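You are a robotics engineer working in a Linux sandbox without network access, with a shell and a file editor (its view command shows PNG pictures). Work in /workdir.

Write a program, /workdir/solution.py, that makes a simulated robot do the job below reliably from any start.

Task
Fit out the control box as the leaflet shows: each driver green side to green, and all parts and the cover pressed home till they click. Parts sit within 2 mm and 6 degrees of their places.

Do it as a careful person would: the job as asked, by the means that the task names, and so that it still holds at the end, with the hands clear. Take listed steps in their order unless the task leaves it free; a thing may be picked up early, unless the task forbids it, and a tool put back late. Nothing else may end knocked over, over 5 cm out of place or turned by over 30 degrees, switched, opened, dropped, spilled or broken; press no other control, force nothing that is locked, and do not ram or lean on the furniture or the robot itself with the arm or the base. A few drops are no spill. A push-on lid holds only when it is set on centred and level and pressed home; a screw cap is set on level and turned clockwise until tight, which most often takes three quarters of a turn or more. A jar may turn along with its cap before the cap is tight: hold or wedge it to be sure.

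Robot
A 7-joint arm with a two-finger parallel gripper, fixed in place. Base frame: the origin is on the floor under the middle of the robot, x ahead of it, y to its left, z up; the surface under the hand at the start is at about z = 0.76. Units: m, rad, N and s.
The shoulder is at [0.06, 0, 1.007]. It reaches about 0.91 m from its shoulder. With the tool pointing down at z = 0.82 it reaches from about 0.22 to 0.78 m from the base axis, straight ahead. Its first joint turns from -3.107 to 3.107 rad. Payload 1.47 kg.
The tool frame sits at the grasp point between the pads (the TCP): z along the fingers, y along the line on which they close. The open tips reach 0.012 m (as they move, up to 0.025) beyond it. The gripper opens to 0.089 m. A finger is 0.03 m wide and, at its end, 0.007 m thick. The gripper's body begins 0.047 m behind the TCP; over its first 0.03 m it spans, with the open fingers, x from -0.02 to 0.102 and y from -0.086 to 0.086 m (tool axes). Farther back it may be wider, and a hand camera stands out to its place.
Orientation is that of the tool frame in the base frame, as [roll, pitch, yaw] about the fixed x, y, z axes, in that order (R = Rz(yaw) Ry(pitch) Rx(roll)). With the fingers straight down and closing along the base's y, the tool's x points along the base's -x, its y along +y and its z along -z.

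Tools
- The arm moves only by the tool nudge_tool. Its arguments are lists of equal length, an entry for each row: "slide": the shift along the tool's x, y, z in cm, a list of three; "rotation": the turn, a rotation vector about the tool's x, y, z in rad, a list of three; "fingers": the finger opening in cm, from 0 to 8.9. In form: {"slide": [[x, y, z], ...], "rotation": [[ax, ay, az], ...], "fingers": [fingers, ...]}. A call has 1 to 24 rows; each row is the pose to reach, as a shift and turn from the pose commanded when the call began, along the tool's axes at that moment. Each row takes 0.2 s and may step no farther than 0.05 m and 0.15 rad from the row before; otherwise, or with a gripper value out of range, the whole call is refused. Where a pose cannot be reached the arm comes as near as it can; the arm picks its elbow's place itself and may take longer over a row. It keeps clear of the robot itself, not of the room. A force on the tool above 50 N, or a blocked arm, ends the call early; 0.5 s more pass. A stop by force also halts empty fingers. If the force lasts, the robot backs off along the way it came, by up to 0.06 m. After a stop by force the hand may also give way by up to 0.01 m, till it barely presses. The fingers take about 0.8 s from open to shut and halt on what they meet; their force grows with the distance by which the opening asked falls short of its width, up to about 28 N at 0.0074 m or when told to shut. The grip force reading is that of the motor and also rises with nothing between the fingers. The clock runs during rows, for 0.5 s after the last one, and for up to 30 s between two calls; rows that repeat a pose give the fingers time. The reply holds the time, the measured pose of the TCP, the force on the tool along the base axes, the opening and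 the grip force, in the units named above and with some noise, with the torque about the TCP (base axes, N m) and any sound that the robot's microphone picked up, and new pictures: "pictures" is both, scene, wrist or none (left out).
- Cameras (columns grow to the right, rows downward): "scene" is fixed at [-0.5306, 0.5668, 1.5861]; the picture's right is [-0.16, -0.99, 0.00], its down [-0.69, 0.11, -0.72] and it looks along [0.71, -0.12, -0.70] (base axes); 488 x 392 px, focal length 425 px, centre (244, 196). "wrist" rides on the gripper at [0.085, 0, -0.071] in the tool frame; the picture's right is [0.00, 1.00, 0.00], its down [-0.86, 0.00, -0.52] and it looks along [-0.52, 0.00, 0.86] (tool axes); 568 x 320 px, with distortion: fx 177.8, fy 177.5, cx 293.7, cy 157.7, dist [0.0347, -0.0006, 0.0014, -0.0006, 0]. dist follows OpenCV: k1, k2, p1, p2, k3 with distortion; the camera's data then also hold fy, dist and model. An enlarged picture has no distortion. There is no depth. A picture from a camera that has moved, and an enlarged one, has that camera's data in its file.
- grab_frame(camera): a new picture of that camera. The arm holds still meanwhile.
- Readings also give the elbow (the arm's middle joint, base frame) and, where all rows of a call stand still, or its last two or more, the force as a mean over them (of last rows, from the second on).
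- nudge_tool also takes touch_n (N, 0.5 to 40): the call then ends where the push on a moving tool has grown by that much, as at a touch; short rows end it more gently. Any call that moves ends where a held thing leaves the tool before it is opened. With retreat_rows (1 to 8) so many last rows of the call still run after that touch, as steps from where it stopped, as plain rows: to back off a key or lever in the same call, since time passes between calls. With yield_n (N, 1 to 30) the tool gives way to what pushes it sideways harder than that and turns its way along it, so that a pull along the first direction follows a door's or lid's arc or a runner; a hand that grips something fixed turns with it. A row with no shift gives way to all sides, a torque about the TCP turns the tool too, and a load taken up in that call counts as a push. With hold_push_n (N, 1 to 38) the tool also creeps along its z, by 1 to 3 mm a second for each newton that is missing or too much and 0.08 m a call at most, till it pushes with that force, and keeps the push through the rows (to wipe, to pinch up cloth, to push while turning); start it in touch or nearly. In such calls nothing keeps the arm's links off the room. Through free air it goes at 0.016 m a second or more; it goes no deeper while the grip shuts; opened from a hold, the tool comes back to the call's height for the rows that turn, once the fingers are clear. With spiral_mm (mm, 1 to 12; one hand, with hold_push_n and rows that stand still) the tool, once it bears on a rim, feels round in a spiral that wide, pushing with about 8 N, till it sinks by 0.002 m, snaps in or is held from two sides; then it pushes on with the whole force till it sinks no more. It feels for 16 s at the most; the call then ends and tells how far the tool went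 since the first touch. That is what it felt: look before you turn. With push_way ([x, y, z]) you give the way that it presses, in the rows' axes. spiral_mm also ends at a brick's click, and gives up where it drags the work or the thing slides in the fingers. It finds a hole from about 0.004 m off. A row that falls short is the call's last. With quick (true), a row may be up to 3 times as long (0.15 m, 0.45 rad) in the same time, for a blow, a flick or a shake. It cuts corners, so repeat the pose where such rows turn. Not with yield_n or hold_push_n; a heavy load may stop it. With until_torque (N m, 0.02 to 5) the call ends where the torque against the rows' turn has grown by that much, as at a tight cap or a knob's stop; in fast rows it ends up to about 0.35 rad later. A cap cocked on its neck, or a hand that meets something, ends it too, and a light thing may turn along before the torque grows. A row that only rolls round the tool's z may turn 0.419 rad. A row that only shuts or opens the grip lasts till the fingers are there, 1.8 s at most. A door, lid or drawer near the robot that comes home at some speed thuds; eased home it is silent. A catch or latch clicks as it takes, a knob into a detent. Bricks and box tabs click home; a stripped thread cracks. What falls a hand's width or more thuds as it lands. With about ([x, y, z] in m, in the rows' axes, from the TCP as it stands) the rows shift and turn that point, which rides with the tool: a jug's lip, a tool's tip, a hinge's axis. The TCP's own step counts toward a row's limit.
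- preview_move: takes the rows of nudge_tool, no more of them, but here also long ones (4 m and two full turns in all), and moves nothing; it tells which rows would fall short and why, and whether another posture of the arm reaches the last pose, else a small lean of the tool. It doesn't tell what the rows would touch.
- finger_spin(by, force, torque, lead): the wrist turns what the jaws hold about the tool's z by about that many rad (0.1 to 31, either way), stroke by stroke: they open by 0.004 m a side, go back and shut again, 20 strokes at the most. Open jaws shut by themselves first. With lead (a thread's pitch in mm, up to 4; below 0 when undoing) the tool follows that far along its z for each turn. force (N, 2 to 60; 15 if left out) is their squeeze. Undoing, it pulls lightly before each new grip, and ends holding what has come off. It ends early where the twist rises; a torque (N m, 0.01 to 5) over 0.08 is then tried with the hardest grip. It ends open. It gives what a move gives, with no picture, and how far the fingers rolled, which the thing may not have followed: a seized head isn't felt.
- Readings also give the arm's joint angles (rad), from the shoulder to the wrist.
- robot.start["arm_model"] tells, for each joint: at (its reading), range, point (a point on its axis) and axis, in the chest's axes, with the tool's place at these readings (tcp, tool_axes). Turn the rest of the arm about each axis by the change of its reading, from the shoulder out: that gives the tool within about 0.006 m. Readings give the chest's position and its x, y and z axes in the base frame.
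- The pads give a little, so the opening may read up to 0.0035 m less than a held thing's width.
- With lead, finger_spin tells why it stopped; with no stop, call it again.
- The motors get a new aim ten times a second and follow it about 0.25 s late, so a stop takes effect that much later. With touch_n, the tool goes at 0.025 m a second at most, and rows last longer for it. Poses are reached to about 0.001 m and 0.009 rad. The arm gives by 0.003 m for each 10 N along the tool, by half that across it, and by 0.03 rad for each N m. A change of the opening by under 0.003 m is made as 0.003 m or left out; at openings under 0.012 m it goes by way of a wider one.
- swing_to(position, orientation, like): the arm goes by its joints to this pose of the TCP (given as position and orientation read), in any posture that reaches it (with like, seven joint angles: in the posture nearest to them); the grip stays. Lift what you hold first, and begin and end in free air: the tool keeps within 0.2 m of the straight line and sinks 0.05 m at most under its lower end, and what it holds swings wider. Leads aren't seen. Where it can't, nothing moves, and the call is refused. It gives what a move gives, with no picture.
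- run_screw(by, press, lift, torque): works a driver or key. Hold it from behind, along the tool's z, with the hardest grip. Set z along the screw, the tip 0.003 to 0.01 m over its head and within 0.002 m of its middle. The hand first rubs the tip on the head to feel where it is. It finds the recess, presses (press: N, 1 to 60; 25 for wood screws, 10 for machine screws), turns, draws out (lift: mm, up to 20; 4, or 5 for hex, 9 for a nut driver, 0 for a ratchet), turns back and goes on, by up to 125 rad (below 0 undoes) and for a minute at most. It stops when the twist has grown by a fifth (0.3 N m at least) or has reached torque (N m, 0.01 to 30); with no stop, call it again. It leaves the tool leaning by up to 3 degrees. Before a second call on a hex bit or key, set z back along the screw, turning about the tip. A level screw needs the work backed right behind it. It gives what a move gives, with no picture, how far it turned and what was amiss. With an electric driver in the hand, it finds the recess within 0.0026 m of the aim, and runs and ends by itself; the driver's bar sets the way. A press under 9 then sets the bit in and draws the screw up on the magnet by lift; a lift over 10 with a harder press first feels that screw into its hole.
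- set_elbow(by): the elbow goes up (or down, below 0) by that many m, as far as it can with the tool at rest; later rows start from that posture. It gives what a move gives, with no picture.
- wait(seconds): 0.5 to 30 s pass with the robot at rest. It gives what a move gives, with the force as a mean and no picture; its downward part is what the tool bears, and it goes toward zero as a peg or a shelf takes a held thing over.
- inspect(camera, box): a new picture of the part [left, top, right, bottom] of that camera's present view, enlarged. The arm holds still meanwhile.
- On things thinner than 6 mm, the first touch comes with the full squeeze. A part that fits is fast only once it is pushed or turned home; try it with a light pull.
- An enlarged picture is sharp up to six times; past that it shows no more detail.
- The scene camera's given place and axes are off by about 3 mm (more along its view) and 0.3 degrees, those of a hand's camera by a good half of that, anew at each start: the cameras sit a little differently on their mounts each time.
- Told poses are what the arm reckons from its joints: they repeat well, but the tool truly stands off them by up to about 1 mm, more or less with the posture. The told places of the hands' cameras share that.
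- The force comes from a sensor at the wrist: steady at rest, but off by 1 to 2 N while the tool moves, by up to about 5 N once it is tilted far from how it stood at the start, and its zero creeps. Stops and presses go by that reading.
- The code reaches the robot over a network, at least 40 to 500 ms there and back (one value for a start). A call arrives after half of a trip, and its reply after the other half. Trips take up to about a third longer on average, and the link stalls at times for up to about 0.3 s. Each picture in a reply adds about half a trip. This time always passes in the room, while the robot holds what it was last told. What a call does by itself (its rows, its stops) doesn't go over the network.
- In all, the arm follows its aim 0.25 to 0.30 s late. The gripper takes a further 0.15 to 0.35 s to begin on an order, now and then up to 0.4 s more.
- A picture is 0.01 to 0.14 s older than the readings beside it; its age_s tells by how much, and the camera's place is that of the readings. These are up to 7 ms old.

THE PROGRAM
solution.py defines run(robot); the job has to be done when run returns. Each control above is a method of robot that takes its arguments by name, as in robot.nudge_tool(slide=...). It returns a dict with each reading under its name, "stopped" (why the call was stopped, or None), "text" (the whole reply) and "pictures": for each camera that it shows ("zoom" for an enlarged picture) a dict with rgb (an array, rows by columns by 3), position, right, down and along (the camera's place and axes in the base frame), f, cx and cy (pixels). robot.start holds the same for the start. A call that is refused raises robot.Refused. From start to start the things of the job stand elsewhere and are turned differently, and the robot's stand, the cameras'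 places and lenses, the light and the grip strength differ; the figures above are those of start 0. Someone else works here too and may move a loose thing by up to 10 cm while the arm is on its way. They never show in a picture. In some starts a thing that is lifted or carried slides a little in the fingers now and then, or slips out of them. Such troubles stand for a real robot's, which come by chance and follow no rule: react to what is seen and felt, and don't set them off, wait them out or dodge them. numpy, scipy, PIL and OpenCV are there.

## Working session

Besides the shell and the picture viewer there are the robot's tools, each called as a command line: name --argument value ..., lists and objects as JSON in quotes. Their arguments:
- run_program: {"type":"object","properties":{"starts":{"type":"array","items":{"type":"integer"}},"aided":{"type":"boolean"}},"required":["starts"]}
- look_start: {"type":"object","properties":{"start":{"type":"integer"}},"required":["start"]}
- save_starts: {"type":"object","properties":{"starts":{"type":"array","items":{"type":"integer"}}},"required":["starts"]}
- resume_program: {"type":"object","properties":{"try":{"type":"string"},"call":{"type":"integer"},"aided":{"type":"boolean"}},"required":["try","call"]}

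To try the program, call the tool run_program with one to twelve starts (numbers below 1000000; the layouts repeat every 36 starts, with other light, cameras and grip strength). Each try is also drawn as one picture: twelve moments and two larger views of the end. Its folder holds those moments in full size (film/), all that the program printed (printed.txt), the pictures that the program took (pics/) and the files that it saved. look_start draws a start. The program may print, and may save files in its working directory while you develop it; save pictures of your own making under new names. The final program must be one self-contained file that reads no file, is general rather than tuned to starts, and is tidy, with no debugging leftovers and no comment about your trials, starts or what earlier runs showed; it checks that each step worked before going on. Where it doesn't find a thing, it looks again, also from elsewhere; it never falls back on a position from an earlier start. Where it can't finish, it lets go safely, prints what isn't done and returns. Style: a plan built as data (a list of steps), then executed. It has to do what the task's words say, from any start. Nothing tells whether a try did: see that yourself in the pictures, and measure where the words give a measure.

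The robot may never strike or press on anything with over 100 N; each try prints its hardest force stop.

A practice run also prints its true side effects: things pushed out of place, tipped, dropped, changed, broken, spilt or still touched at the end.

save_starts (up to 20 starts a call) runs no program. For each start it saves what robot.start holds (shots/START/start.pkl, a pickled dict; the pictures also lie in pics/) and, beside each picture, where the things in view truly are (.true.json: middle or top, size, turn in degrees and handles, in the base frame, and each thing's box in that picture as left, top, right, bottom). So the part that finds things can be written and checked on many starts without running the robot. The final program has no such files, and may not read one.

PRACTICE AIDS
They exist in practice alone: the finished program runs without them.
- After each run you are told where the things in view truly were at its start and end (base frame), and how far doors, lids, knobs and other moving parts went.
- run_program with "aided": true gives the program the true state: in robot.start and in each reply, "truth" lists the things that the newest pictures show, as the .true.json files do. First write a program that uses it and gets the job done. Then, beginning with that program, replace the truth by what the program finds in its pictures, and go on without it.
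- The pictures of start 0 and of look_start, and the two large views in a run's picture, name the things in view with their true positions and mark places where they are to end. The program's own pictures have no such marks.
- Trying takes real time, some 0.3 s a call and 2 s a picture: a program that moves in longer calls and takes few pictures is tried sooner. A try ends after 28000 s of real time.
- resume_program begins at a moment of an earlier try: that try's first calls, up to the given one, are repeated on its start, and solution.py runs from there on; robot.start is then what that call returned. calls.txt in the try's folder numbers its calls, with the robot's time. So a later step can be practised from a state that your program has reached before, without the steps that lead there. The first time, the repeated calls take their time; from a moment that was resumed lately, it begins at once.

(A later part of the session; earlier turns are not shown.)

```bash
cd /workdir; grep -n '^>> [a-z]' runs/050_start108/log.txt | cut -c1-90; grep '^>>  ' runs/050_start108/log.txt | sed 's/\[t=.*//' | sort | uniq -c; grep -m1 stage runs/050_start108/log.txt; awk '/fit the Z/{f=1} f' runs/050_start108/log.txt | cut -c1-165 | head -48
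```

```text
1:>> look the bench over [t=0 call 0]
4:>> bring the box within reach [t=44 call 24]
5:>> fit the X driver [t=44 call 24]
27:>> fit the Y driver [t=251 call 118]
48:>> fit the Z driver [t=456 call 212]
      1 >>   stopped in row 5: the held thing left the tool 
     19 >>   the Z driver is nowhere to be seen 
stage [680. -10. 760.] head 1.07 edge [285. 275. 760.] cover [645. 137. 760.] box [482. 289. 760.] mount [ 1.2  2.1 -5.8]
>> fit the Z driver [t=456 call 212]
== ck 37797_212
  examine [158. 447. 768.] 0.42 [165. 446. 768.] tilt 102 head 177 err 0.0,0 pic 14
   grasp 1.1 tip [166. 446. 761.] z [ 0.  0. -1.] cam -0.1 open 30/20 cov 0.88 strain 0.2 risk 0.0 0.0
   gripped w 20.4 held [-1.9 -0.  17.5]
   weight 0.25
     STOP stopped in row 5: the held thing left the tool; the commanded pose is  [] tip [630.  36. 831.] F [0.2 0.7 0.3] w 0.0
>>   stopped in row 5: the held thing left the tool [t=500 call 227]
     STOP None ['heard: thud'] tip [630.  36. 831.] F [ 0.14  0.34 -0.07] w 0.0
== ck 37797_231
  examine [626.  30. 767.] 0.00   pic 14
  examine [642. 126. 825.] 0.00   pic 14
  examine [646. 145. 825.] 0.00 [648. 141. 826.] tilt 43 head 82 err 245.0,43 pic 15
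   survey
  examine [367. 527. 768.] 0.00 [629.  34. 768.] tilt 102 head -125 err 321.2,102 pic 16
  examine [747. 226. 768.] 0.00 [629.  34. 768.] tilt 102 head -125 err 321.2,102 pic 17
   survey
  examine [793. 232. 768.] 0.07 [809. 243. 774.] tilt 132 head -123 err 330.9,132 pic 18
  examine [376. 527. 768.] 0.00 [629.  34. 768.] tilt 102 head -125 err 321.2,102 pic 19
  examine [918.  94. 768.] 0.00 [629.  34. 768.] tilt 102 head -125 err 321.2,102 pic 20
  examine [754. 222. 768.] 0.04 [794. 274. 771.] tilt 91 head 79 err 312.1,91 pic 21
  examine [819. 252. 768.] 0.03 [794. 274. 768.] tilt 93 head 93 err 311.3,93 pic 22
  examine [526. 458. 768.] 0.00   pic 22
>>   the Z driver is nowhere to be seen [t=748 call 344]
== ck 37797_346
  examine [501. 478. 768.] 0.00   pic 22
  examine [500. 479. 768.] 0.00   pic 22
  examine [660. 493. 768.] 0.00 [629.  34. 768.] tilt 102 head -125 err 321.2,102 pic 23
   survey
  examine [768. 261. 768.] 0.05 [790. 264. 771.] tilt 42 head 28 err 305.8,42 pic 24
  examine [561. 272. 768.] 0.00   pic 24
   survey
  examine [376. 527. 768.] 0.00 [629.  34. 768.] tilt 102 head -125 err 321.2,102 pic 25
  examine [795. 234. 768.] 0.05 [807. 248. 771.] tilt 49 head -149 err 326.2,49 pic 26
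  examine [371. 612. 768.] 0.00   pic 26
  examine [918.  94. 768.] 0.00 [629.  34. 768.] tilt 102 head -125 err 321.2,102 pic 27
  examine [752. 223. 768.] 0.00 [629.  34. 768.] tilt 102 head -125 err 321.2,102 pic 28
  examine [357. 292. 768.] 0.00 [351. 292. 768.] tilt 102 head 59 err 119.5,102 pic 29
>>   the Z driver is nowhere to be seen [t=1013 call 464]
== ck 37797_466
     UNTANGLE [ 2.85 -0.85 -2.38  1.59 -0.94  0.56  0.02] -> [ 0.29  0.1   0.03  1.4  -0.01  1.64  0.  ]
  examine [800. 280. 768.] 0.10 [801. 276. 771.] tilt 65 head 123 err 314.8,65 pic 30
  examine [799. 281. 768.] 0.05 [786. 281. 769.] tilt 79 head -150 err 298.4,79 pic 31
  examine [819. 253. 768.] 0.06 [808. 247. 771.] tilt 53 head -158 err 326.8,53 pic 32
   survey
  examine [512. 422. 768.] 0.00   pic 32
  examine [533. 234. 768.] 0.00   pic 32
   survey
```

```bash
cd /workdir; ls; ls runs | tail -20; wc -l src/*
```

```text
__pycache__
ck
dev
old
pics
runs
shots
solution.py
src
start0
048_start109
048_start111
048_start113
048_start115
048_start117
048_start119
048_start121
048_start123
048_start126
048_start127
048_start131
048_start95
049_start115
049_start123
050_start108
050_start110
050_start112
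050_start117
050_start127
050_start23
  180 src/a_geom.py
   71 src/b_shapes.py
  432 src/c_vision.py
  261 src/d_arm.py
  317 src/e_room.py
  473 src/f_hand.py
  225 src/g_job.py
   39 src/z_main.py
 1998 total
```

```bash
cd /workdir; cat src/e_room.py
```

```text
# ---------------------------------------------------------------- the bench and what is on it

def bench_grid(edge, pitch, height, depths):
    """Points on the stretch of bench where the things of the job may lie."""
    return carry(edge, sheet(np.arange(*depths, pitch), np.arange(-800, 800, pitch), height))


class Room:
    """What is known of the bench, and how to move over it without touching anything."""

    def __init__(self, arm):
        self.arm = arm
        self.edge = None
        self.poses = {}
        self.clamps = []
        self.fitted = []
        self.views = []
        self.details = []
        self.emptied = []
        self.doubted = []
        self.carried, self.load = None, NOTHING
        self.stale = False

    def parts(self):
        """The parts in the box, as (shape, pose) pairs."""
        return [(part.shape, self.poses[BOX] @ part.seat) for part in self.fitted]

    def things(self):
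        return [thing for thing in self.poses.items() if thing[0] is not self.carried] + self.parts()

    def relief(self, middle):
        """A function for the height of what stands under points near a place, or within a margin of them."""
        heights = surface(self.things(), (middle + square(241, 1)).reshape(-1, 3)).reshape(241, 241)
        grown = [cv2.dilate(heights, np.ones((size, size))) for size in (1, 3, 5, 7)]

        def ground(points, margin=1):
            cells = np.clip(points - middle + 120.5, 0, 240).astype(int)
            return grown[margin][cells[..., 0], cells[..., 1]]
        return ground

    def refit(self, shape, views):
        """Make a big thing's pose better with close pictures of a piece of it."""
        poses = self.poses[shape], fit(shape, self.poses[shape], views, (3, 2, 1.5, 1), (2, 2, 0.01, 1e-4, 1e-4, 0.02))
        self.poses[shape] = max(poses, key=lambda pose: support(shape, pose, views, 1))

    def remember(self, view, more=()):
        """Note which of a picture's rays end on the bench or on a known thing."""
        view.clear = cv2.erode(cv2.medianBlur(view.colour("ground"), 3), np.ones((2, 2)))
        for shape, pose in [*self.things(), *more]:
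            if shape is not TRAY:
                view.clear = np.maximum(view.clear, view.outline(shape, pose))
        view.clear[int(max(view.centre[1] + PALM_SLOPE * view.focal, 0)):] = 0
        view.maps.clear()
        return view

    def doubt(self, points, views, margin):
        """For each row of points, how many were never seen to be clear."""
        height = np.maximum(points[..., 2:] - BENCH - margin, 0)
        clear = (self.depth(points) < 12) | (height[..., 0] > 290)
        for view, share in product(views, (0, 0.5, 1)):
            column = points * [1, 1, 0] + Z * (BENCH + share * height)
            clear = np.maximum(clear, view.sample(view.clear, column))
        return np.clip(1.6 - 2 * clear, 0, 1).sum(1)

    def risk(self, points, views, margin):
        """For each row of points, how many are in doubt or come near a known thing."""
        flat = points.reshape(-1, 3)
        near = np.zeros(len(flat))
        for shape, pose in self.things() + self.clamps:
            local = carry(inverse(pose), flat)
            close = np.linalg.norm(local - shape.middle, axis=1) < shape.radius + margin
            near[close] = np.maximum(near[close], np.clip(1.5 - 1.5 * shape.distance(local[close]) / margin, 0, 2))
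        return 2 * near.reshape(points.shape[:2]).sum(1) + self.doubt(points, views, margin)

    def depth(self, points):
        """How far the points lie behind the bench's front edge."""
        return carry(inverse(self.edge), points)[..., 0]

    def body_risk(self, poses, extra=NOTHING):
        points = np.r_[BODY_POINTS, self.load, extra]
        return 2 * self.risk(np.array([carry(pose, points) for pose in poses]), self.views, 8)

    def best(self, poses, costs, extra=NOTHING):
        """The index of the pose that is easiest to reach and least likely to touch anything."""
        strains = np.array([self.arm.strain(pose) for pose in poses])
        if strains.min() > 100:
            raise NoRoom("out of reach")
        return (costs + np.where(strains > 100, np.inf, strains) + self.body_risk(poses, extra)).argmin()

    def aloft(self, pose, height, leeway, upright):
        """The pose raised to a height and shifted toward a lane behind the edge; if asked, with the fingers down."""
        tip = carry(pose, TIP)
        tip += Z * max(BENCH + height - tip[2], 0) + np.clip(125 - self.depth(tip), *leeway) * self.edge[:3, 0]
        return tool_at(tip, turn(upright * turn_onto(pose[:3, 2], -Z)) @ axes_of(pose))

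    def route(self, up, over, spin, back, early, extra):
        """A way from one raised pose to another that climbs only where it must, and the cost of its climbing.

        It bends by `back` toward the robot, and makes the share `early` of its turn in its first half.
        """
        blend = [up] + glide(up, over, spin)
        middle = (carry(up, TIP) + carry(over, TIP)) / 2 - back * self.edge[:3, 0]
        via = tool_at(middle, axes_of(blend[int(early * (len(blend) - 1))]))
        first = wrap(heading(via[:3, 1]) - heading(up[:3, 1]) - early * spin) + early * spin
        way, lifts = [up] + glide(up, via, first) + glide(via, over, spin - first), np.arange(0, 280, 25)
        table = [[self.arm.within_reach(shift(lift * Z) @ pose) for lift in lifts] for pose in way]
        levels = np.array([(self.body_risk(row, extra) + lifts / 80).argmin() if risk > 0.3 else 0
                           for row, risk in zip(table, self.body_risk([row[0] for row in table], extra))])
        apart = np.abs(np.arange(len(way)) - np.arange(len(way))[:, None])
        levels = (levels - np.maximum(apart - 1, 0)).max(1)
        return [row[k] for row, k in zip(table, levels)], lifts[levels].mean() / (20 if self.carried else 50)

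    def sink(self, goal):
        """Come down to the goal warily, since somebody may have put a thing there."""
        tilting = abs(tilt_of(goal) - tilt_of(self.arm.pose)) > 0.2
        if self.arm.follow(glide(self.arm.aim, goal, pace=10), touch_n=12 if tilting else 6):
            self.stale = True
            self.arm.rise(20)
            raise Trouble("something is in the way")

    def travel(self, goal):
        """Go to the goal by the lowest way that is clear; a load is kept over the bench, in case it slips."""
        arm = self.arm
        arm.untangle()
        extra = lattice([-16, 16], np.array([-1, 1]) * (arm.width / 2 + 10), [TIP[2] + 6])
        hang = carry(goal, TIP)[2] - carry(goal, np.r_[extra, self.load])[:, 2].min()
        far, spin = gap(arm.tip, carry(goal, TIP)) > 70, arm.spin_to(goal)
        height = hang + (14 if not far else 40 if self.carried else 70)
        # Turning while the hand leans much can turn the wrist over.
        hazard = 6 * max(tilt_of(arm.pose) - 0.3, tilt_of(goal) - 0.3, 0) * min(abs(spin) + far, 1.5)
        leeways = {(0, 0): 0, (0, 75): -1.5, (-80, 75): -1.2, (-160, 75): -1} if far and self.carried else {(0, 0): 0}
        ways = product((0,) if self.carried else (0, 120), (0.5, 0, 1), leeways, {0, hazard > 0.3})
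        least = np.inf
        for cost, (back, early, leeway, upright) in sorted(
                (0.02 * w[0] + 0.3 * (w[1] != 0.5) + leeways[w[2]] - hazard * w[3], w) for w in ways):
            if cost < least - 0.2:
                ends = [self.aloft(pose, height, leeway, upright) for pose in (arm.aim, goal)]
                way, climb = self.route(*ends, spin, back, early, extra)
                up, over = (tool_at(carry(way[k], TIP), axes_of(pose)) for k, pose in ((0, arm.aim), (-1, goal)))
                way = glide(arm.aim, up, pace=20) + glide(up, way[0]) + way[1:-1] + glide(way[-1], over)
                descent = glide(over, goal, pace=20)
                twist = max(abs(arm.wrist(pose)[1]) for pose in way)
                cost += climb + self.body_risk(way + descent, extra).sum() + 10 * max(twist - 2.9, 0)
                if cost < least:
                    least, chosen = cost, way + [pose for pose in descent if carry(pose, TIP)[2] > BENCH + hang + 60]
        if chosen[-1][2, 3] - goal[2, 3] < 8:
            arm.follow(chosen + glide(chosen[-1], goal, pace=20))
        else:
            arm.follow(chosen)
            self.sink(goal)

    def stand_over(self, point, offsets, yaw=None, spins=np.arange(-4, 5) / 2, tilt=0.0, unlike=None):
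        """Go to where a point lies at one of some offsets in the tool's frame, to see it unlike from another eye."""
        bearing = heading(point - self.arm.shoulder)
        yaw = bearing if yaw is None else yaw
        poses, costs = [], []
        for offset, spin, lean, rise in product(offsets, spins, (0, 0.15, 0.3, 0.45, 0.6), (0, 40, 90)):
            axes = turn(-lean * level(bearing + np.pi / 2)) @ tool_axes(yaw + spin, tilt)
            poses.append(tool_at(point, axes, offset + Z * rise))
            costs.append(abs(spin) + 2 * lean + rise / 20)
            if unlike is not None:
                apart = np.linalg.norm(unit(carry(poses[-1], CAMERA) - point) - unit(unlike - point))
                costs[-1] += 20 * max(0.5 - apart, 0)
        fingers = finger_points(self.arm.width)[::4]
        pose = poses[self.best(poses, costs, fingers)]
        if self.body_risk([pose], fingers)[0] > 10:
            raise NoRoom("the hand has no room to look")
        self.travel(pose)

    # ------------------------------------------------------------ the big things

    def make_out(self, view):
        """Find the bench's front edge and, roughly, the big things in a wide picture; tells whether it shows them."""
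        edge, contrast = front_edge(view)
        grid, found = bench_grid(edge, 4, 0, (40, 330)), {}
        for shape in (BOX, COVER, TRAY):
            poses = [fit(shape, pose, [view], (8, 6, 4, 3), FLAT) for pose in standing_poses(shape, view, grid, 5)]
            found[shape] = max(poses, key=lambda p: support(shape, p, [view], 3) + colour_score(shape, p, view) / 5e4)
        if contrast < 0.1 or support(BOX, found[BOX], [view], 3) < 0.1:
            return False
        if self.fitted and found[BOX][:3, 0] @ self.poses[BOX][:3, 0] < 0:
            found[BOX] = found[BOX] @ FLIPS[1]
        grid = bench_grid(edge, 4, 28, (100, 520))
        teal = cv2.blur(view.sample(view.evidence("teal"), grid), (27, 25))
        self.clamps = [(CLAMP, shift(grid[p] - 28 * Z) @ axes_of(edge)) for p in peaks(teal, 30, 1) if teal[p] > 0.2]
        self.poses, self.edge = found, edge
        self.views = [self.remember(view)]
        return True

    def overview(self):
        """Look at the bench from high above, if need be from several sides."""
        arm = self.arm
        arm.untangle()
        for bearing in (0, 0.6, -0.6):
            arm.rise_to(300)
            goal = tool_at(590 * level(bearing) + Z * (BENCH + 520), tool_axes(bearing, 0.4), CAMERA)
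            arm.follow(glide(arm.aim, goal, arm.spin_to(goal)))
            arm.lift_elbow()
            arm.set_gain()
            if self.make_out(arm.look()):
                return
        raise Trouble("the control box is nowhere to be seen")

    def measure_box(self):
        """Fit the box from three sides, which also tells how the camera sits on the hand."""
        arm, middle = self.arm, carry(self.poses[BOX], BOX.middle)
        views = []
        for spin, tilt in ((0.9, 0), (0, 0.3), (-0.9, 0)):
            self.stand_over(middle, [(35, 0, 115)], heading(middle) + spin, (0, -0.3, 0.3, -0.6, 0.6), tilt)
            views.append(arm.look(middle, 165, self.parts()))
            self.views.append(self.remember(arm.look()))
        pose, mount = calibrate(BOX, self.poses[BOX], views)
        if min(support(BOX, pose, [view], 1) for view in views) < 0.2:
            raise Trouble("the box is not where it was seen")
        self.poses[BOX], arm.mount = pose, mount
        for view in self.views + self.details:
            view.pose = view.told @ mount
        trays = [fit(TRAY, self.poses[TRAY] @ flip, self.details, (5, 3, 2, 1.5), FLAT) for flip in FLIPS]
        self.poses[TRAY] = max(trays, key=lambda tray: support(TRAY, tray, self.details, 1.5))

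    def locate(self, shape):
        """Find the box or the cover anew, since somebody may have moved it."""
        arm, near = self.arm, self.poses[shape][:3, 3] * [1, 1, 0] + Z * BENCH
        aside = np.array([60, 0, 30]) * (self.carried is COVER)
        self.stand_over(near, [aside + (45, 0, 250)])
        view = arm.look(near, 380)
        poses = [shift(near) @ turn(heading(self.poses[shape][:3, 0]) * Z)]
        poses += standing_poses(shape, view, near + square(64, 4), 2)
        poses = [fit(shape, pose, [view], (6, 4, 3, 2), FLAT) for pose in poses]
        pose = max(poses, key=lambda p: colour_score(shape, p, view))
        middle, views = carry(pose, shape.middle), []
        self.poses[shape] = pose
        for offset in ((70, 0, 130), (0, 30, 140)):
            self.stand_over(middle, [aside + offset])
            views.append(arm.look(middle, 200, self.parts() * (shape is BOX)))
        poses = [fit(shape, pose, views, (4, 3, 2, 1.5, 1), FLAT)]
        if shape is COVER and min(gap(place, self.poses[BOX][:3, 3]) for place in (near, middle)) < 160:
            poses += perched_poses(views, middle)
        self.poses[shape] = max(poses, key=lambda p: support(shape, p, views, 1.5))
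        if support(shape, self.poses[shape], views, 1.5) < 0.15:
            self.stale = True
            raise Trouble("the box or its cover is not where it was seen")
        return self.poses[shape]

    # ------------------------------------------------------------ the loose parts

    def scan(self, spot):
        """Two pictures from above that show the bench from front to back around a spot."""
        self.stand_over(spot, [(-20, 0, 345)], heading(self.edge[:3, 0]), (0,), 0.2)
        self.keep(self.arm.look())
        return [self.arm.look(spot + way * self.edge[:3, 0], 230, self.parts()) for way in (-85, 85)]

    def keep(self, view):
        """Add a wide picture to the first few and the last few."""
        self.views = self.views[:6] + self.views[6:][-3:] + [self.remember(view)]

    def survey(self, stations=(-60, 230), depths=(170,)):
        """Scan the bench at stations along its edge, counted from the box, and at depths behind the edge."""
        along = carry(inverse(self.edge), self.poses[BOX][:3, 3])[1]
        self.emptied, self.details = [], []
        for depth, station in product(depths, stations):
            spot = carry(self.edge, [depth, along + station, 0])
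            if gap(spot, self.arm.shoulder) < 950:
                with suppress(NoRoom):
                    self.details += self.scan(spot)

    def doubts(self, place):
        """How often something near this place has proved not to be the part that was sought."""
        return sum(gap(place, other) < 30 for other in self.doubted)

    def patches(self, colour, views, grid):
        """Patches of a colour as (score, place) pairs, with less weight on those that proved to be something else."""
        found = []
        for view in views:
            for score, place in spots(view, colour, grid):
                rise = surface(self.things(), place[None])[0] + 8 - place[2]
                place = place + (view.eye - place) * rise / (view.eye[2] - place[2])
                found.append((score / (1 + self.doubts(place)), place))
            view.maps.clear()
        return found

    def sightings(self, colour, near=None):
        """Where a colour shows, the likeliest first: in the survey, or else in a new scan around a point."""
        if near is None:
            found = [(score * np.interp(self.depth(place), (280, 360), (1, 0.4)), place)
                     for score, place in self.patches(colour, self.details, bench_grid(self.edge, 2, 8, (0, 560)))
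                     if all(gap(place, other) > 16 for other in self.emptied)]
        else:
            spot = near * [1, 1, 0] + Z * BENCH
            found = self.patches(colour, self.scan(spot), spot + 8 * Z + square(160, 2))
            found = [(score / (50 + gap(place, near)), place) for score, place in found]
        places = []
        for _, place in sorted(found, key=lambda spot: -spot[0]):
            reachable = gap(place, self.arm.shoulder) < 880 and self.depth(place) > 4
            if reachable and all(gap(place, other) > 16 for other in places):
                places.append(place)
        return places

    def close_look(self, colour, near):
        """Two close pictures of a part that should lie near a point, and the point made better.

        Each further look at a place is from another side, to get out of any glare.
        """
        arm, looks = self.arm, self.doubts(near)
        yaw = heading(near - arm.shoulder) + 1.3 * np.sin(2 * looks)
        self.stand_over(near, [((60, 5, 25)[looks % 3], 0, 100)], yaw)
        self.keep(arm.look())
        found = self.patches(colour, [arm.look(near, 120, self.parts())], near + square(50, 2))
        if not found:
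            return None, near
        near = max(found, key=lambda spot: spot[0] / (15 + gap(spot[1], near)))[1]
        first = arm.look(near, 80, self.parts())
        offsets = [(-10, 30, 100), (-10, -30, 100), (45, 85, 95), (45, -85, 95)]
        self.stand_over(near, offsets, heading(arm.pose[:3, 0]), (0, -0.4, 0.4), unlike=first.eye)
        return [first, arm.look(near, 80, self.parts())], near
```

```bash
cd /workdir; cat src/f_hand.py
```

```text
# ---------------------------------------------------------------- handling

SIDE_TILT = 1.38
Grasp = namedtuple("Grasp", "tool opening width cheeks")


def grip_axes(across, lean=0.0):
    """Tool axes that close along a direction and point down, but for a lean about that direction."""
    down = unit(across * across[2] - Z)
    axes = np.eye(4)
    axes[:3, :3] = np.array([np.cross(across, down), across, down]).T
    return axes @ turn(-lean * Y)


def tilted_pose(corner, yaw, tilt=SIDE_TILT):
    """The hand tilted, or on its side, with the lower corner of the fingertips at a point."""
    return tool_at(corner, tool_axes(yaw, tilt), TIP - 15 * X)


def coverage(tool, cheeks):
    """The share of the worse covered of two faces that lies between the fingers."""
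    x, _, z = carry(inverse(tool), cheeks).transpose(2, 0, 1)
    return (np.clip(15 - np.abs(x), 0, 1) * np.clip(TIP[2] - z, 0, 1)).mean(1).min()


class Hand:
    """Finding loose parts, gripping them, turning them upright and setting them down."""

    def __init__(self, arm, room):
        self.arm, self.room = arm, room
        self.stage = None
        self.grasp = None
        self.held = None
        self.tare = 0.0
        self.stuck = 0
        self.start_afresh()

    def start_afresh(self):
        """Forget the part that was handled last."""
        self.last_seen = None
        self.expected = []
        self.guesses = []
        self.fresh = []
        self.failed = []
        self.shoved = 0
        self.room.doubted = []

    # ------------------------------------------------------------ finding

    def examine(self, part, near):
        """How surely the part lies near a point, and its pose."""
        room, expected = self.room, self.expected
        views, near = room.close_look(part.colour, near)
        if not views:
            return 0, None
        for shape in (BOX, TRAY):
            if shape.distance(carry(inverse(room.poses[shape]), [near]))[0] < 15:
                room.refit(shape, views)
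        seat = room.poses[BOX] @ part.seat
        if gap(near, seat[:3, 3]) < 20:
            expected = [shift(rise * Z) @ seat for rise in (0, 2.7, PIN)]
            for view in views:
                view.others = room.parts() + [(BOX, room.poses[BOX])]
        guesses = [pose for pose in self.guesses if gap(carry(pose, part.shape.middle), near) < 12]
        score, pose = find_pose(part.shape, views, near, room.things(), expected, guesses[-6:])
        self.guesses.append(pose)
        self.fresh = [room.remember(view, [(part.shape, pose)]) for view in views]
        if any(np.linalg.norm(pose[:3, 3] - seat[:3, 3]) < 8 for _, seat in room.parts()):
            return 0, None
        share, fill = np.max([colour_shares(part.shape, pose, view, part.colour) for view in views], 0)
        return score * (0.4 + 0.6 * share) * min(share * fill / part.solid, 1), pose

    def places(self, colour):
        """Places to look for a part: where it was, around there, and then all over the bench."""
        room = self.room
        for place in room.sightings(colour)[:1] if self.last_seen is None else [self.last_seen]:
            yield place
            with suppress(NoRoom):
                yield from room.sightings(colour, place)[:2]
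        self.last_seen = None
        for stations, depths, count in (((-60, 230), (170,), 2), ((320, 60, -220, -460), (170, 410), 6)):
            room.survey(stations, depths)
            for _ in range(count):
                yield from room.sightings(colour)[:1]

    def find(self, part):
        """The pose of a loose part."""
        for place in self.places(part.colour):
            self.room.emptied.append(place)
            for sure in (0.28, 0.22, 0.2):
                try:
                    score, pose = self.examine(part, place)
                except NoRoom:
                    score = 0
                if score > sure:
                    self.last_seen, self.expected, self.guesses = carry(pose, part.shape.middle), [], []
                    return pose
                self.room.doubted.append(place)
                if score < 0.15:
                    break
        raise Trouble(f"the {part.name} is nowhere to be seen")

    def expect(self, shape, pose):
        """Note where a thing should be found next."""
        self.last_seen, self.expected = carry(pose, shape.middle), [pose]

    # ------------------------------------------------------------ gripping

    def finger_risk(self, tools, openings):
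        """For each pose, how likely the fingers are to come down on something, the more so if the like has failed."""
        fingers = np.array([carry(tool, finger_points(opening)) for tool, opening in zip(tools, openings)])
        ground, wary = self.room.relief(fingers.mean((0, 1))), 1 + 2 * len(self.failed)
        hits = [(fingers[..., 2] < ground(fingers, margin)).sum(1) for margin in (1, 2, 3)]
        alike = sum(np.exp(-(np.linalg.norm((tools - tool)[:, :3] @ [*point, 1], axis=1) / spread) ** 2)
                    for tool, (point, spread) in product(self.failed, ((TIP, 6), (CAMERA, 50))))
        between = np.array([carry(tool, lattice(np.linspace(-15, 15, 5), np.linspace(-0.4, 0.4, 5) * opening, [TIP[2]]))
                            for tool, opening in zip(tools, openings)])
        return (2 * hits[0] + wary * (0.5 * np.minimum(hits[1], 3) + 0.15 * np.minimum(hits[2], 3)) + 2.5 * alike
                + 0.6 * self.room.doubt(np.concatenate([fingers, between], 1), self.fresh or self.room.views, 1.5))

    def choose(self, options):
        """The best of some (grasp, cost) pairs, and its cost with all risks."""
        options = [option for option in options if self.arm.strain(option[0].tool) < 100]
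        if not options:
            return None, np.inf
        grasps, costs = zip(*options)
        tools = np.array([grasp.tool for grasp in grasps])
        costs = costs + self.finger_risk(tools, [grasp.opening for grasp in grasps])
        best = self.room.best(tools, costs)
        return grasps[best], costs[best] + self.room.body_risk([tools[best]])[0]

    def close_on(self, grasp, shape, pose, overshoot=0.0, anyhow=False):
        """Come straight down from just above a grasp and shut the fingers, if need be on whatever sides they meet."""
        arm = self.arm
        arm.grip(grasp.opening)
        self.tare = arm.force[2]
        if arm.feel(shift(-overshoot * Z) @ grasp.tool):
            arm.rise(0.3)
        if arm.pose[2, 3] - grasp.tool[2, 3] > 2.5 and coverage(arm.pose, grasp.cheeks) < 0.3:
            raise Trouble("the fingers came down on something")
        arm.grip(0)
        self.grasp = grasp._replace(width=max(arm.width + 0.5, 4.5)) if anyhow else grasp
        self.check_hold()
        self.held = inverse(arm.pose) @ pose
        self.held[1, 3] -= carry(inverse(arm.pose), grasp.cheeks)[..., 1].mean()
        spans = [np.linspace(lo, hi, 2 + int((hi - lo) / 35)) for lo, hi in zip(shape.lo.min(0), shape.hi.max(0))]
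        self.room.carried, self.room.load = shape, carry(self.held, lattice(*spans))

    def check_hold(self):
        if abs(self.arm.width - self.grasp.width + 0.5) > 2:
            raise Trouble("the fingers don't hold it as they should")

    def take_from_above(self, grasp, shape, pose, overshoot=0.0, anyhow=False):
        if grasp is None:
            raise Trouble("the fingers have no room")
        self.failed.append(grasp.tool)
        self.room.travel(shift(32 * Z) @ grasp.tool)
        self.close_on(grasp, shape, pose, overshoot, anyhow)

    def lift_alone(self):
        """Lift a part a little, and make sure by the weight that nothing else comes with it."""
        arm, start = self.arm, self.arm.aim
        arm.rise(14)
        arm.grip(0)
        self.check_hold()
        if self.tare - arm.force[2] > 0.6:
            arm.feel(start)
            self.let_go()
            raise Trouble("the fingers caught hold of something else")
        self.failed.pop()

    def top_grasps(self, part, pose):
        """Ways to take a lying part from above, squarely or not, with their costs."""
        shape, ground = part.shape, self.room.relief(pose[:3, 3])
        corners = carry(pose, shape.corners)
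        spare = np.clip(0.075 * np.ptp(corners[:, 2]), 0.6, 2)
        for axis, swing, margin in product(range(3), np.arange(-2, 3) * 0.35, (5, 2.5)):
            across, cheeks = carry(turn(swing * Z), pose[:3, axis]), carry(pose, shape.cheeks(axis))
            if abs(across[2]) > 0.65:
                continue
            if abs(across[2]) < 0.04:
                across = unit(across * [1, 1, 0])
            extent, middle = corners @ across, cheeks.mean((0, 1))
            middle += across * ((extent.min() + extent.max()) / 2 - middle @ across)
            opening, down = np.ptp(extent) + 2 * margin, grip_axes(across)[:3, 2]
            swept = swept_points(opening)
            for lean, slide in product(np.arange(-5, 6) * 0.15, np.arange(-4, 5) * 4):
                axes = grip_axes(across, lean)
                tool = tool_at(middle + slide * unit(axes[:3, 0] * [1, 1, 0]), axes)
                points = carry(tool, swept)
                tool = shift(down * ((points[:, 2] - ground(points)).min() - spare) / -down[2]) @ tool
                covered = coverage(tool, cheeks)
                cost = ((1, 0, 3)[axis] + 5 * abs(swing) + 3 * abs(lean) + 2.5 - margin / 2 + abs(slide) / 12
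                        + np.interp(covered, (0.15, 0.35, 1), (9, 4, 0)))
                if covered > 0.15:
                    for flip in FLIPS:
                        yield Grasp(tool @ flip, opening, np.ptp(extent), cheeks), cost

    def pushes(self, body, ground):
        """The best few shifts, with their costs, that take some points to where there is room and reach."""
        room, middle = self.room, body.mean(0)
        pushes = np.array([length * level(a) for length in (15, 30, 55, 85) for a in np.arange(24) * np.pi / 12])
        ways = np.concatenate([body + share * pushes[:, None] for share in (0.25, 0.5, 0.75, 1)], 1)
        ends = middle + pushes
        around = ends[:, None] + [radius * level(a) for radius in (8, 16, 24) for a in np.arange(12) * np.pi / 6]
        views = self.fresh + room.views[-1:]
        cramped = [room.body_risk([tool_at(end, tool_axes(yaw)) for end in ends]) for yaw in np.arange(4) * np.pi / 2]
        costs = (40 * (ways[..., 2] + 1.5 < ground(ways)).mean(1) + 40 * room.doubt(ways, views, 1.5) / ways.shape[1]
                 + 12 * (np.abs(ground(around) - ground(ends)[:, None]) > 1).mean(1)
                 + 0.2 * room.doubt(around, views, 1.5) + 0.5 * np.mean(cramped, 0)
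                 + np.maximum(45 - room.depth(ends), 0) + np.linalg.norm(pushes, axis=1) / 30
                 + [max(gap(end, self.arm.shoulder) - 710, 0) / 10 for end in ends])
        return [(pushes[k], costs[k]) for k in costs.argsort()[:40]]

    def shoves(self, part, pose):
        """Ways to push a part along with the fingertips, as (cost, tool, opening, push)."""
        corners, ground = carry(pose, part.shape.corners), self.room.relief(pose[:3, 3])
        body = carry(pose, part.shape.edge_points[::len(part.shape.edge_points) // 40])
        stances = [*product([np.pi], (0, 0.3, 0.5, 0.75)), (0, 0), (0, -0.3), *product((1.57, -1.57), (-0.3, 0, 0.4))]
        for (push, cost), (spin, tilt), opening in product(self.pushes(body, ground), stances, (0, 9)):
            course = turn(heading(push) * Z)
            points, thing = carry(tool_axes(spin, tilt), swept_points(opening)), corners @ course[:3, :3]
            low = points[points[:, 2] < points[:, 2].min() + np.ptp(thing[:, 2]) + 1]
            rear = thing[thing[:, 0] < thing[:, 0].mean(), 2].max()
            for aside in (0, 4, -4):
                place = [thing[:, 0].min() - 2.5 - low[:, 0].max(), thing[:, 1].mean() + aside - low[:, 1].mean(), 0]
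                way = np.concatenate([carry(course, points + place) + share * push for share in np.linspace(0, 1, 6)])
                place[2] = (ground(way) - way[:, 2]).max() + 0.8
                overlap = rear - place[2] - points[:, 2].min()
                if overlap > 1.5:
                    yield (cost + 8 / overlap + 2 * abs(tilt) + abs(aside) / 3 + (opening == 0) * gap(push, 0) / 40,
                           course @ shift(place) @ tool_axes(spin, tilt), opening, push + 2.5 * unit(push))

    def shove(self, part, pose):
        """Push a part that is hard to grip into the open, or nearer."""
        arm, room = self.arm, self.room
        self.shoved += 1
        options = [option for option in self.shoves(part, pose) if arm.strain(option[1]) < 100]
        if not options:
            return
        costs, tools, openings, pushes = zip(*options)
        ends = [shift(push) @ tool for push, tool in zip(pushes, tools)]
        wakes = np.array([carry(tool, finger_points(opening)[::2]) + np.linspace(0.2, 1, 5)[:, None, None] * push
                          for _, tool, opening, push in options]).reshape(len(options), -1, 3)
        best = room.best(tools, costs + self.finger_risk(np.array(tools), openings) + room.body_risk(ends)
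                         + 0.4 * room.doubt(wakes, self.fresh + room.views[-1:], 1.5))
        _, tool, opening, push = options[best]
        self.failed.append(tool)
        room.travel(shift(32 * Z) @ tool)
        arm.grip(opening)
        if arm.feel(tool):
            arm.rise(0.5)
        if carry(arm.pose, finger_points(opening))[:, 2].min() > carry(pose, part.shape.corners)[:, 2].max() - 1.5:
            raise Trouble("the hand came down on something")
        self.failed.pop()
        start = arm.aim
        arm.follow(glide(start, shift(push) @ start, pace=4), touch_n=4)
        self.expect(part.shape, shift((arm.pose - start)[:3, 3] - 2.5 * unit(push)) @ pose)
        arm.move(shift(-3 * unit(push)) @ arm.aim)
        arm.rise(30)
        arm.grip(32)

    def seat_cost(self, tool):
        """The cost of working at a socket so: the camera should have the box in view, the fingers room."""
        room = self.room
        box, fingers = room.poses[BOX], carry(tool, finger_points(20))
        outward = np.clip(carry(inverse(box), tool[:3, 3])[0] / 15, -3, 3) * (tool[:3, 0] @ box[:3, 0])
        cramped = sum(shape.distance(carry(inverse(pose), fingers)).min() < 3 for shape, pose in room.parts())
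        return outward + 20 * cramped

    def upright_grasps(self, part, pose):
        """Ways to take a standing part by its ends so that it can be put on its socket."""
        seat = self.room.poses[BOX] @ part.seat
        cheeks, width = carry(pose, part.shape.cheeks(1)), np.ptp(part.shape.corners[:, 1])
        for sign, lean in product((1, -1), (0, -0.08, 0.08)):
            grip = tool_at(0 * Z, grip_axes(sign * Y, lean))
            cost = self.arm.strain(seat @ grip) + self.room.body_risk([seat @ grip])[0] + self.seat_cost(seat @ grip)
            yield Grasp(pose @ grip, width + 10, width, cheeks), cost + 20 * abs(lean)

    # ------------------------------------------------------------ turning upright

    def overhang(self, spot, way):
        """How far the block on the hand's back hangs past the bench's edge in a grip from the side."""
        inward, along, _ = way @ self.room.edge[:3, :3]
        return 116 * inward - 17 * abs(along) - self.room.depth(spot)

    def choose_stage(self):
        """A clear spot at the front edge, with x along the way that the hand points to grip from the side."""
        arm, room = self.arm, self.room
        stages, poses, costs = [], [], []
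        for along, depth, slant in product(range(-700, 700, 20), (50, 62, 74, 86), np.arange(-6, 7) * 0.15):
            stage = room.edge @ shift([depth, along, 0]) @ turn(slant * Z)
            spot, yaw = stage[:3, 3], heading(stage[:3, 0])
            across, reach = abs(wrap(yaw - heading(spot - arm.shoulder))), gap(spot, arm.shoulder)
            if across > 1 and 430 < reach < 703 and self.overhang(spot, stage[:3, 0]) > 8:
                stages.append(stage)
                poses.append(tilted_pose(spot, yaw))
                costs.append(2 * abs(across - 1.15) + 2 * abs(slant) + reach / 300 + 100 / depth)
        rings = [radius * level(a) + height * Z for a in np.arange(20) * np.pi / 10
                 for radius, height in ((20, 4), (40, 4), (65, 30), (90, 62), (120, 75), (120, 150))]
        around = np.array([carry(stage, rings) for stage in stages])
        self.stage = stages[room.best(poses, costs + room.risk(around, room.views, 8))]

    def side_axes(self, pose):
        """The level axis of a part to grip it across, and the way to come at it, its top first."""
        axis = 1 if abs(pose[2, 1]) < abs(pose[2, 0]) + 0.3 else 0
        way = unit(np.cross(pose[:3, axis], Z))
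        return axis, way * (-1 if way @ (pose[:3, 2] - 0.3 * self.stage[:3, 0]) > 0 else 1)

    def on_stage(self, pose):
        axis, way = self.side_axes(pose)
        return (gap(pose[:3, 3], self.stage[:3, 3]) < 22 and self.overhang(pose[:3, 3], way) > 1
                and way @ self.stage[:3, 0] > 0.96 and abs(pose[2, axis]) < 0.12)

    def take_from_side(self, part, pose):
        """Grip a part on the stage with the hand on its side, and bring the hand upright."""
        shape = part.shape
        axis, way = self.side_axes(pose)
        cheeks, width = carry(pose, shape.cheeks(axis)), np.ptp(shape.corners[:, axis])
        corner = pose[:3, 3] + 10 * way
        if abs(pose[2, 2]) < 0.7:
            # Where the plane through the part at the height of its bite meets the bench.
            corner = carry(pose, part.bite * Z)
            corner += way * (way @ pose[:3, 2]) * pose[2, 2] * (corner[2] - BENCH)
        corner[2] = BENCH + 0.6
        grasp = Grasp(tilted_pose(corner, heading(way)), width + 12, width, cheeks)
        self.failed.append(grasp.tool)
        self.room.travel(tool_at(corner + 55 * Z, tool_axes(heading(way))))
        self.room.sink(shift(32 * Z) @ grasp.tool)
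        self.close_on(grasp, shape, pose, 2.5)
        self.straighten()
        self.check_hold()
        self.failed.pop()

    def straighten(self):
        """Lift the hand a little and bring the fingers to point down."""
        arm = self.arm
        arm.rise(14)
        arm.move(tool_at(arm.tip + 2 * Z, tool_axes(heading(arm.pose[:3, 1]) + np.pi / 2)))
        arm.lift_elbow()

    def set_down(self, part, goals):
        """Put the held part down in the best of some (pose, cost) pairs."""
        arm, shape = self.arm, part.shape
        costs, tools = [], []
        for (goal, cost), rock in product(goals, np.arange(-3, 4) * 0.07):
            pose = turn_about(goal[:3, 3], rock * (goal @ inverse(self.held))[:3, 1]) @ goal
            tool = pose @ inverse(self.held)
            fingers = carry(tool, finger_points(arm.width))[:, 2].min()
            tools.append(shift(Z * (BENCH - min(fingers, shape.lowest(pose)))) @ tool)
            costs.append(cost + 10 * abs(rock) + 0.8 * max(shape.lowest(pose) - fingers + 1, 0))
        tool = tools[self.room.best(tools, costs)]
        self.room.travel(shift(16 * Z) @ tool)
        arm.feel(shift(-3 * Z) @ tool)
        self.room.stale |= arm.pose[2, 3] > tool[2, 3] + 9
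        self.let_go()

    def let_go(self):
        """Open the fingers, note where the thing now is, and rise clear of it."""
        arm, room = self.arm, self.room
        arm.grip(self.grasp.width + 9)
        pose = arm.pose @ self.held
        self.expect(room.carried, room.carried.settled(pose))
        if room.carried in room.poses:
            room.poses[room.carried] = pose
        room.carried, room.load = None, NOTHING
        arm.rise(35)

    def lay_on_stage(self, part, pose):
        """Set the held part down so that its top faces the hand that will come from the side."""
        rest = part.shape.settled(pose)
        rest = shift((self.stage[:3, 3] - rest[:3, 3]) * [1, 1, 0]) @ rest
        swing = heading(self.stage[:3, 0]) - heading(self.side_axes(rest)[1])
        self.set_down(part, [(turn_about(rest[:3, 3], swing * Z) @ rest, 0)])

    def stand_on_stage(self, part):
        """Set the held part down as it now hangs, turned whichever way suits the hand."""
        rest = part.shape.settled(self.arm.pose @ self.held)
        rest = shift((self.stage[:3, 3] + 10 * self.room.edge[:3, 0] - rest[:3, 3]) * [1, 1, 0]) @ rest
        swings = np.arange(-4, 5) * 0.4
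        self.set_down(part, [(turn_about(rest[:3, 3], swing * Z) @ rest, abs(swing)) for swing in swings])

    def bring_to_stage(self, part, pose):
        """Carry a lying part to the stage, or else first shove it into the open."""
        grasp, cost = self.choose(self.top_grasps(part, pose))
        if cost > 9 + 3 * self.shoved:
            self.shove(part, pose)
            return
        thin = np.ptp(carry(pose, part.shape.corners)[:, 2]) < 8
        self.take_from_above(grasp, part.shape, pose, 2.5 * thin, anyhow=True)
        self.lift_alone()
        self.lay_on_stage(part, pose)

    def take_upright(self, part, pose):
        """Handle a loose part until it hangs in the fingers with its pins down."""
        for _ in range(8):
            upright = pose[2, 2] > 0.97
            if upright and part.shape.lowest(pose) < BENCH + 3:
                pose = part.shape.settled(pose)
            grasp, cost = self.choose(self.upright_grasps(part, pose) if upright else [])
            if cost < 20:
                self.take_from_above(grasp, part.shape, pose)
                self.lift_alone()
                return
            if self.on_stage(pose):
                self.take_from_side(part, pose)
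                if not part.keyed and self.held[2, 2] < -0.9 and abs(self.held[1, 1]) > 0.9:
                    return
                self.stand_on_stage(part)
            else:
                self.bring_to_stage(part, pose)
            pose = self.find(part)
        raise Trouble(f"the {part.name} won't stay upright")

    def see_held(self):
        """Measure where the held thing sits in the fingers, in which it may have slid; gives the camera's place."""
        self.check_hold()
        arm, shape = self.arm, self.room.carried
        pose, fingers = arm.pose @ self.held, (fingers_shape(self.grasp.width), arm.pose)
        view = arm.look(carry(pose, shape.middle), 22 + 1.6 * shape.radius, [fingers])

        def rated(start, cost):
            found = fit(shape, start, [view], (2.5, 1.8, 1.2, 0.8, 0.5), (0.8, 1, 1, 0.02, 0.015, 0.02))
            return support(shape, found, [view]) - cost, found

        results = [rated(shift(-slide * Z) @ pose @ turn(rock * Y), 0.03 * bool(slide) + slide / 250 + 0.6 * abs(rock))
                   for slide, rock in product((0, -1.5, 1.5, 3, 5, 7, 9), (0, -0.12, 0.12))]
        pose = max(results, key=lambda result: result[0])[1]
        if shape is not COVER:
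            results = rated(pose, 0), rated(pose @ turn_about(shape.middle, np.pi * X), 0.03)
            pose = max(results, key=lambda result: result[0] + colour_rating(shape, result[1], [view]))[1]
        self.held = inverse(arm.pose) @ pose
        if pose[2, 2] < 0.85:
            raise Trouble("it doesn't hang upright in the fingers")
        return view.eye

    # ------------------------------------------------------------ after a mishap

    def put_aside(self):
        """Lower a held part onto the stage, the cover where it stood; if that keeps failing, lower it just here."""
        arm, room = self.arm, self.room
        goal = tool_at(self.stage[:3, 3] + 10 * room.edge[:3, 0], axes_of(arm.pose))
        if room.carried in room.poses:
            goal = room.poses[room.carried] @ inverse(self.held)
        self.stuck += 1
        if self.stuck > 3:
            goal = shift(Z * (BENCH - carry(arm.pose, room.load)[:, 2].min())) @ arm.pose
        else:
            arm.rise(15)
            room.travel(shift(35 * Z) @ goal)
        arm.feel(shift(-2 * Z) @ goal)
        self.stuck = 0

    def recover(self):
        """Get the hand upright, empty and clear."""
        arm, room = self.arm, self.room
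        if tilt_of(arm.pose) > 0.9:
            self.straighten()
        if room.carried:
            arm.grip(arm.opening)
            arm.grip(arm.opening)
        if room.carried and arm.width > 1.5:
            if room.stale and room.carried not in room.poses:
                room.overview()
                self.choose_stage()
            self.put_aside()
        if room.carried:
            self.let_go()
        else:
            arm.grip(max(arm.width + 9, 30) if arm.opening == 0 else arm.opening)
            arm.rise(40)
```

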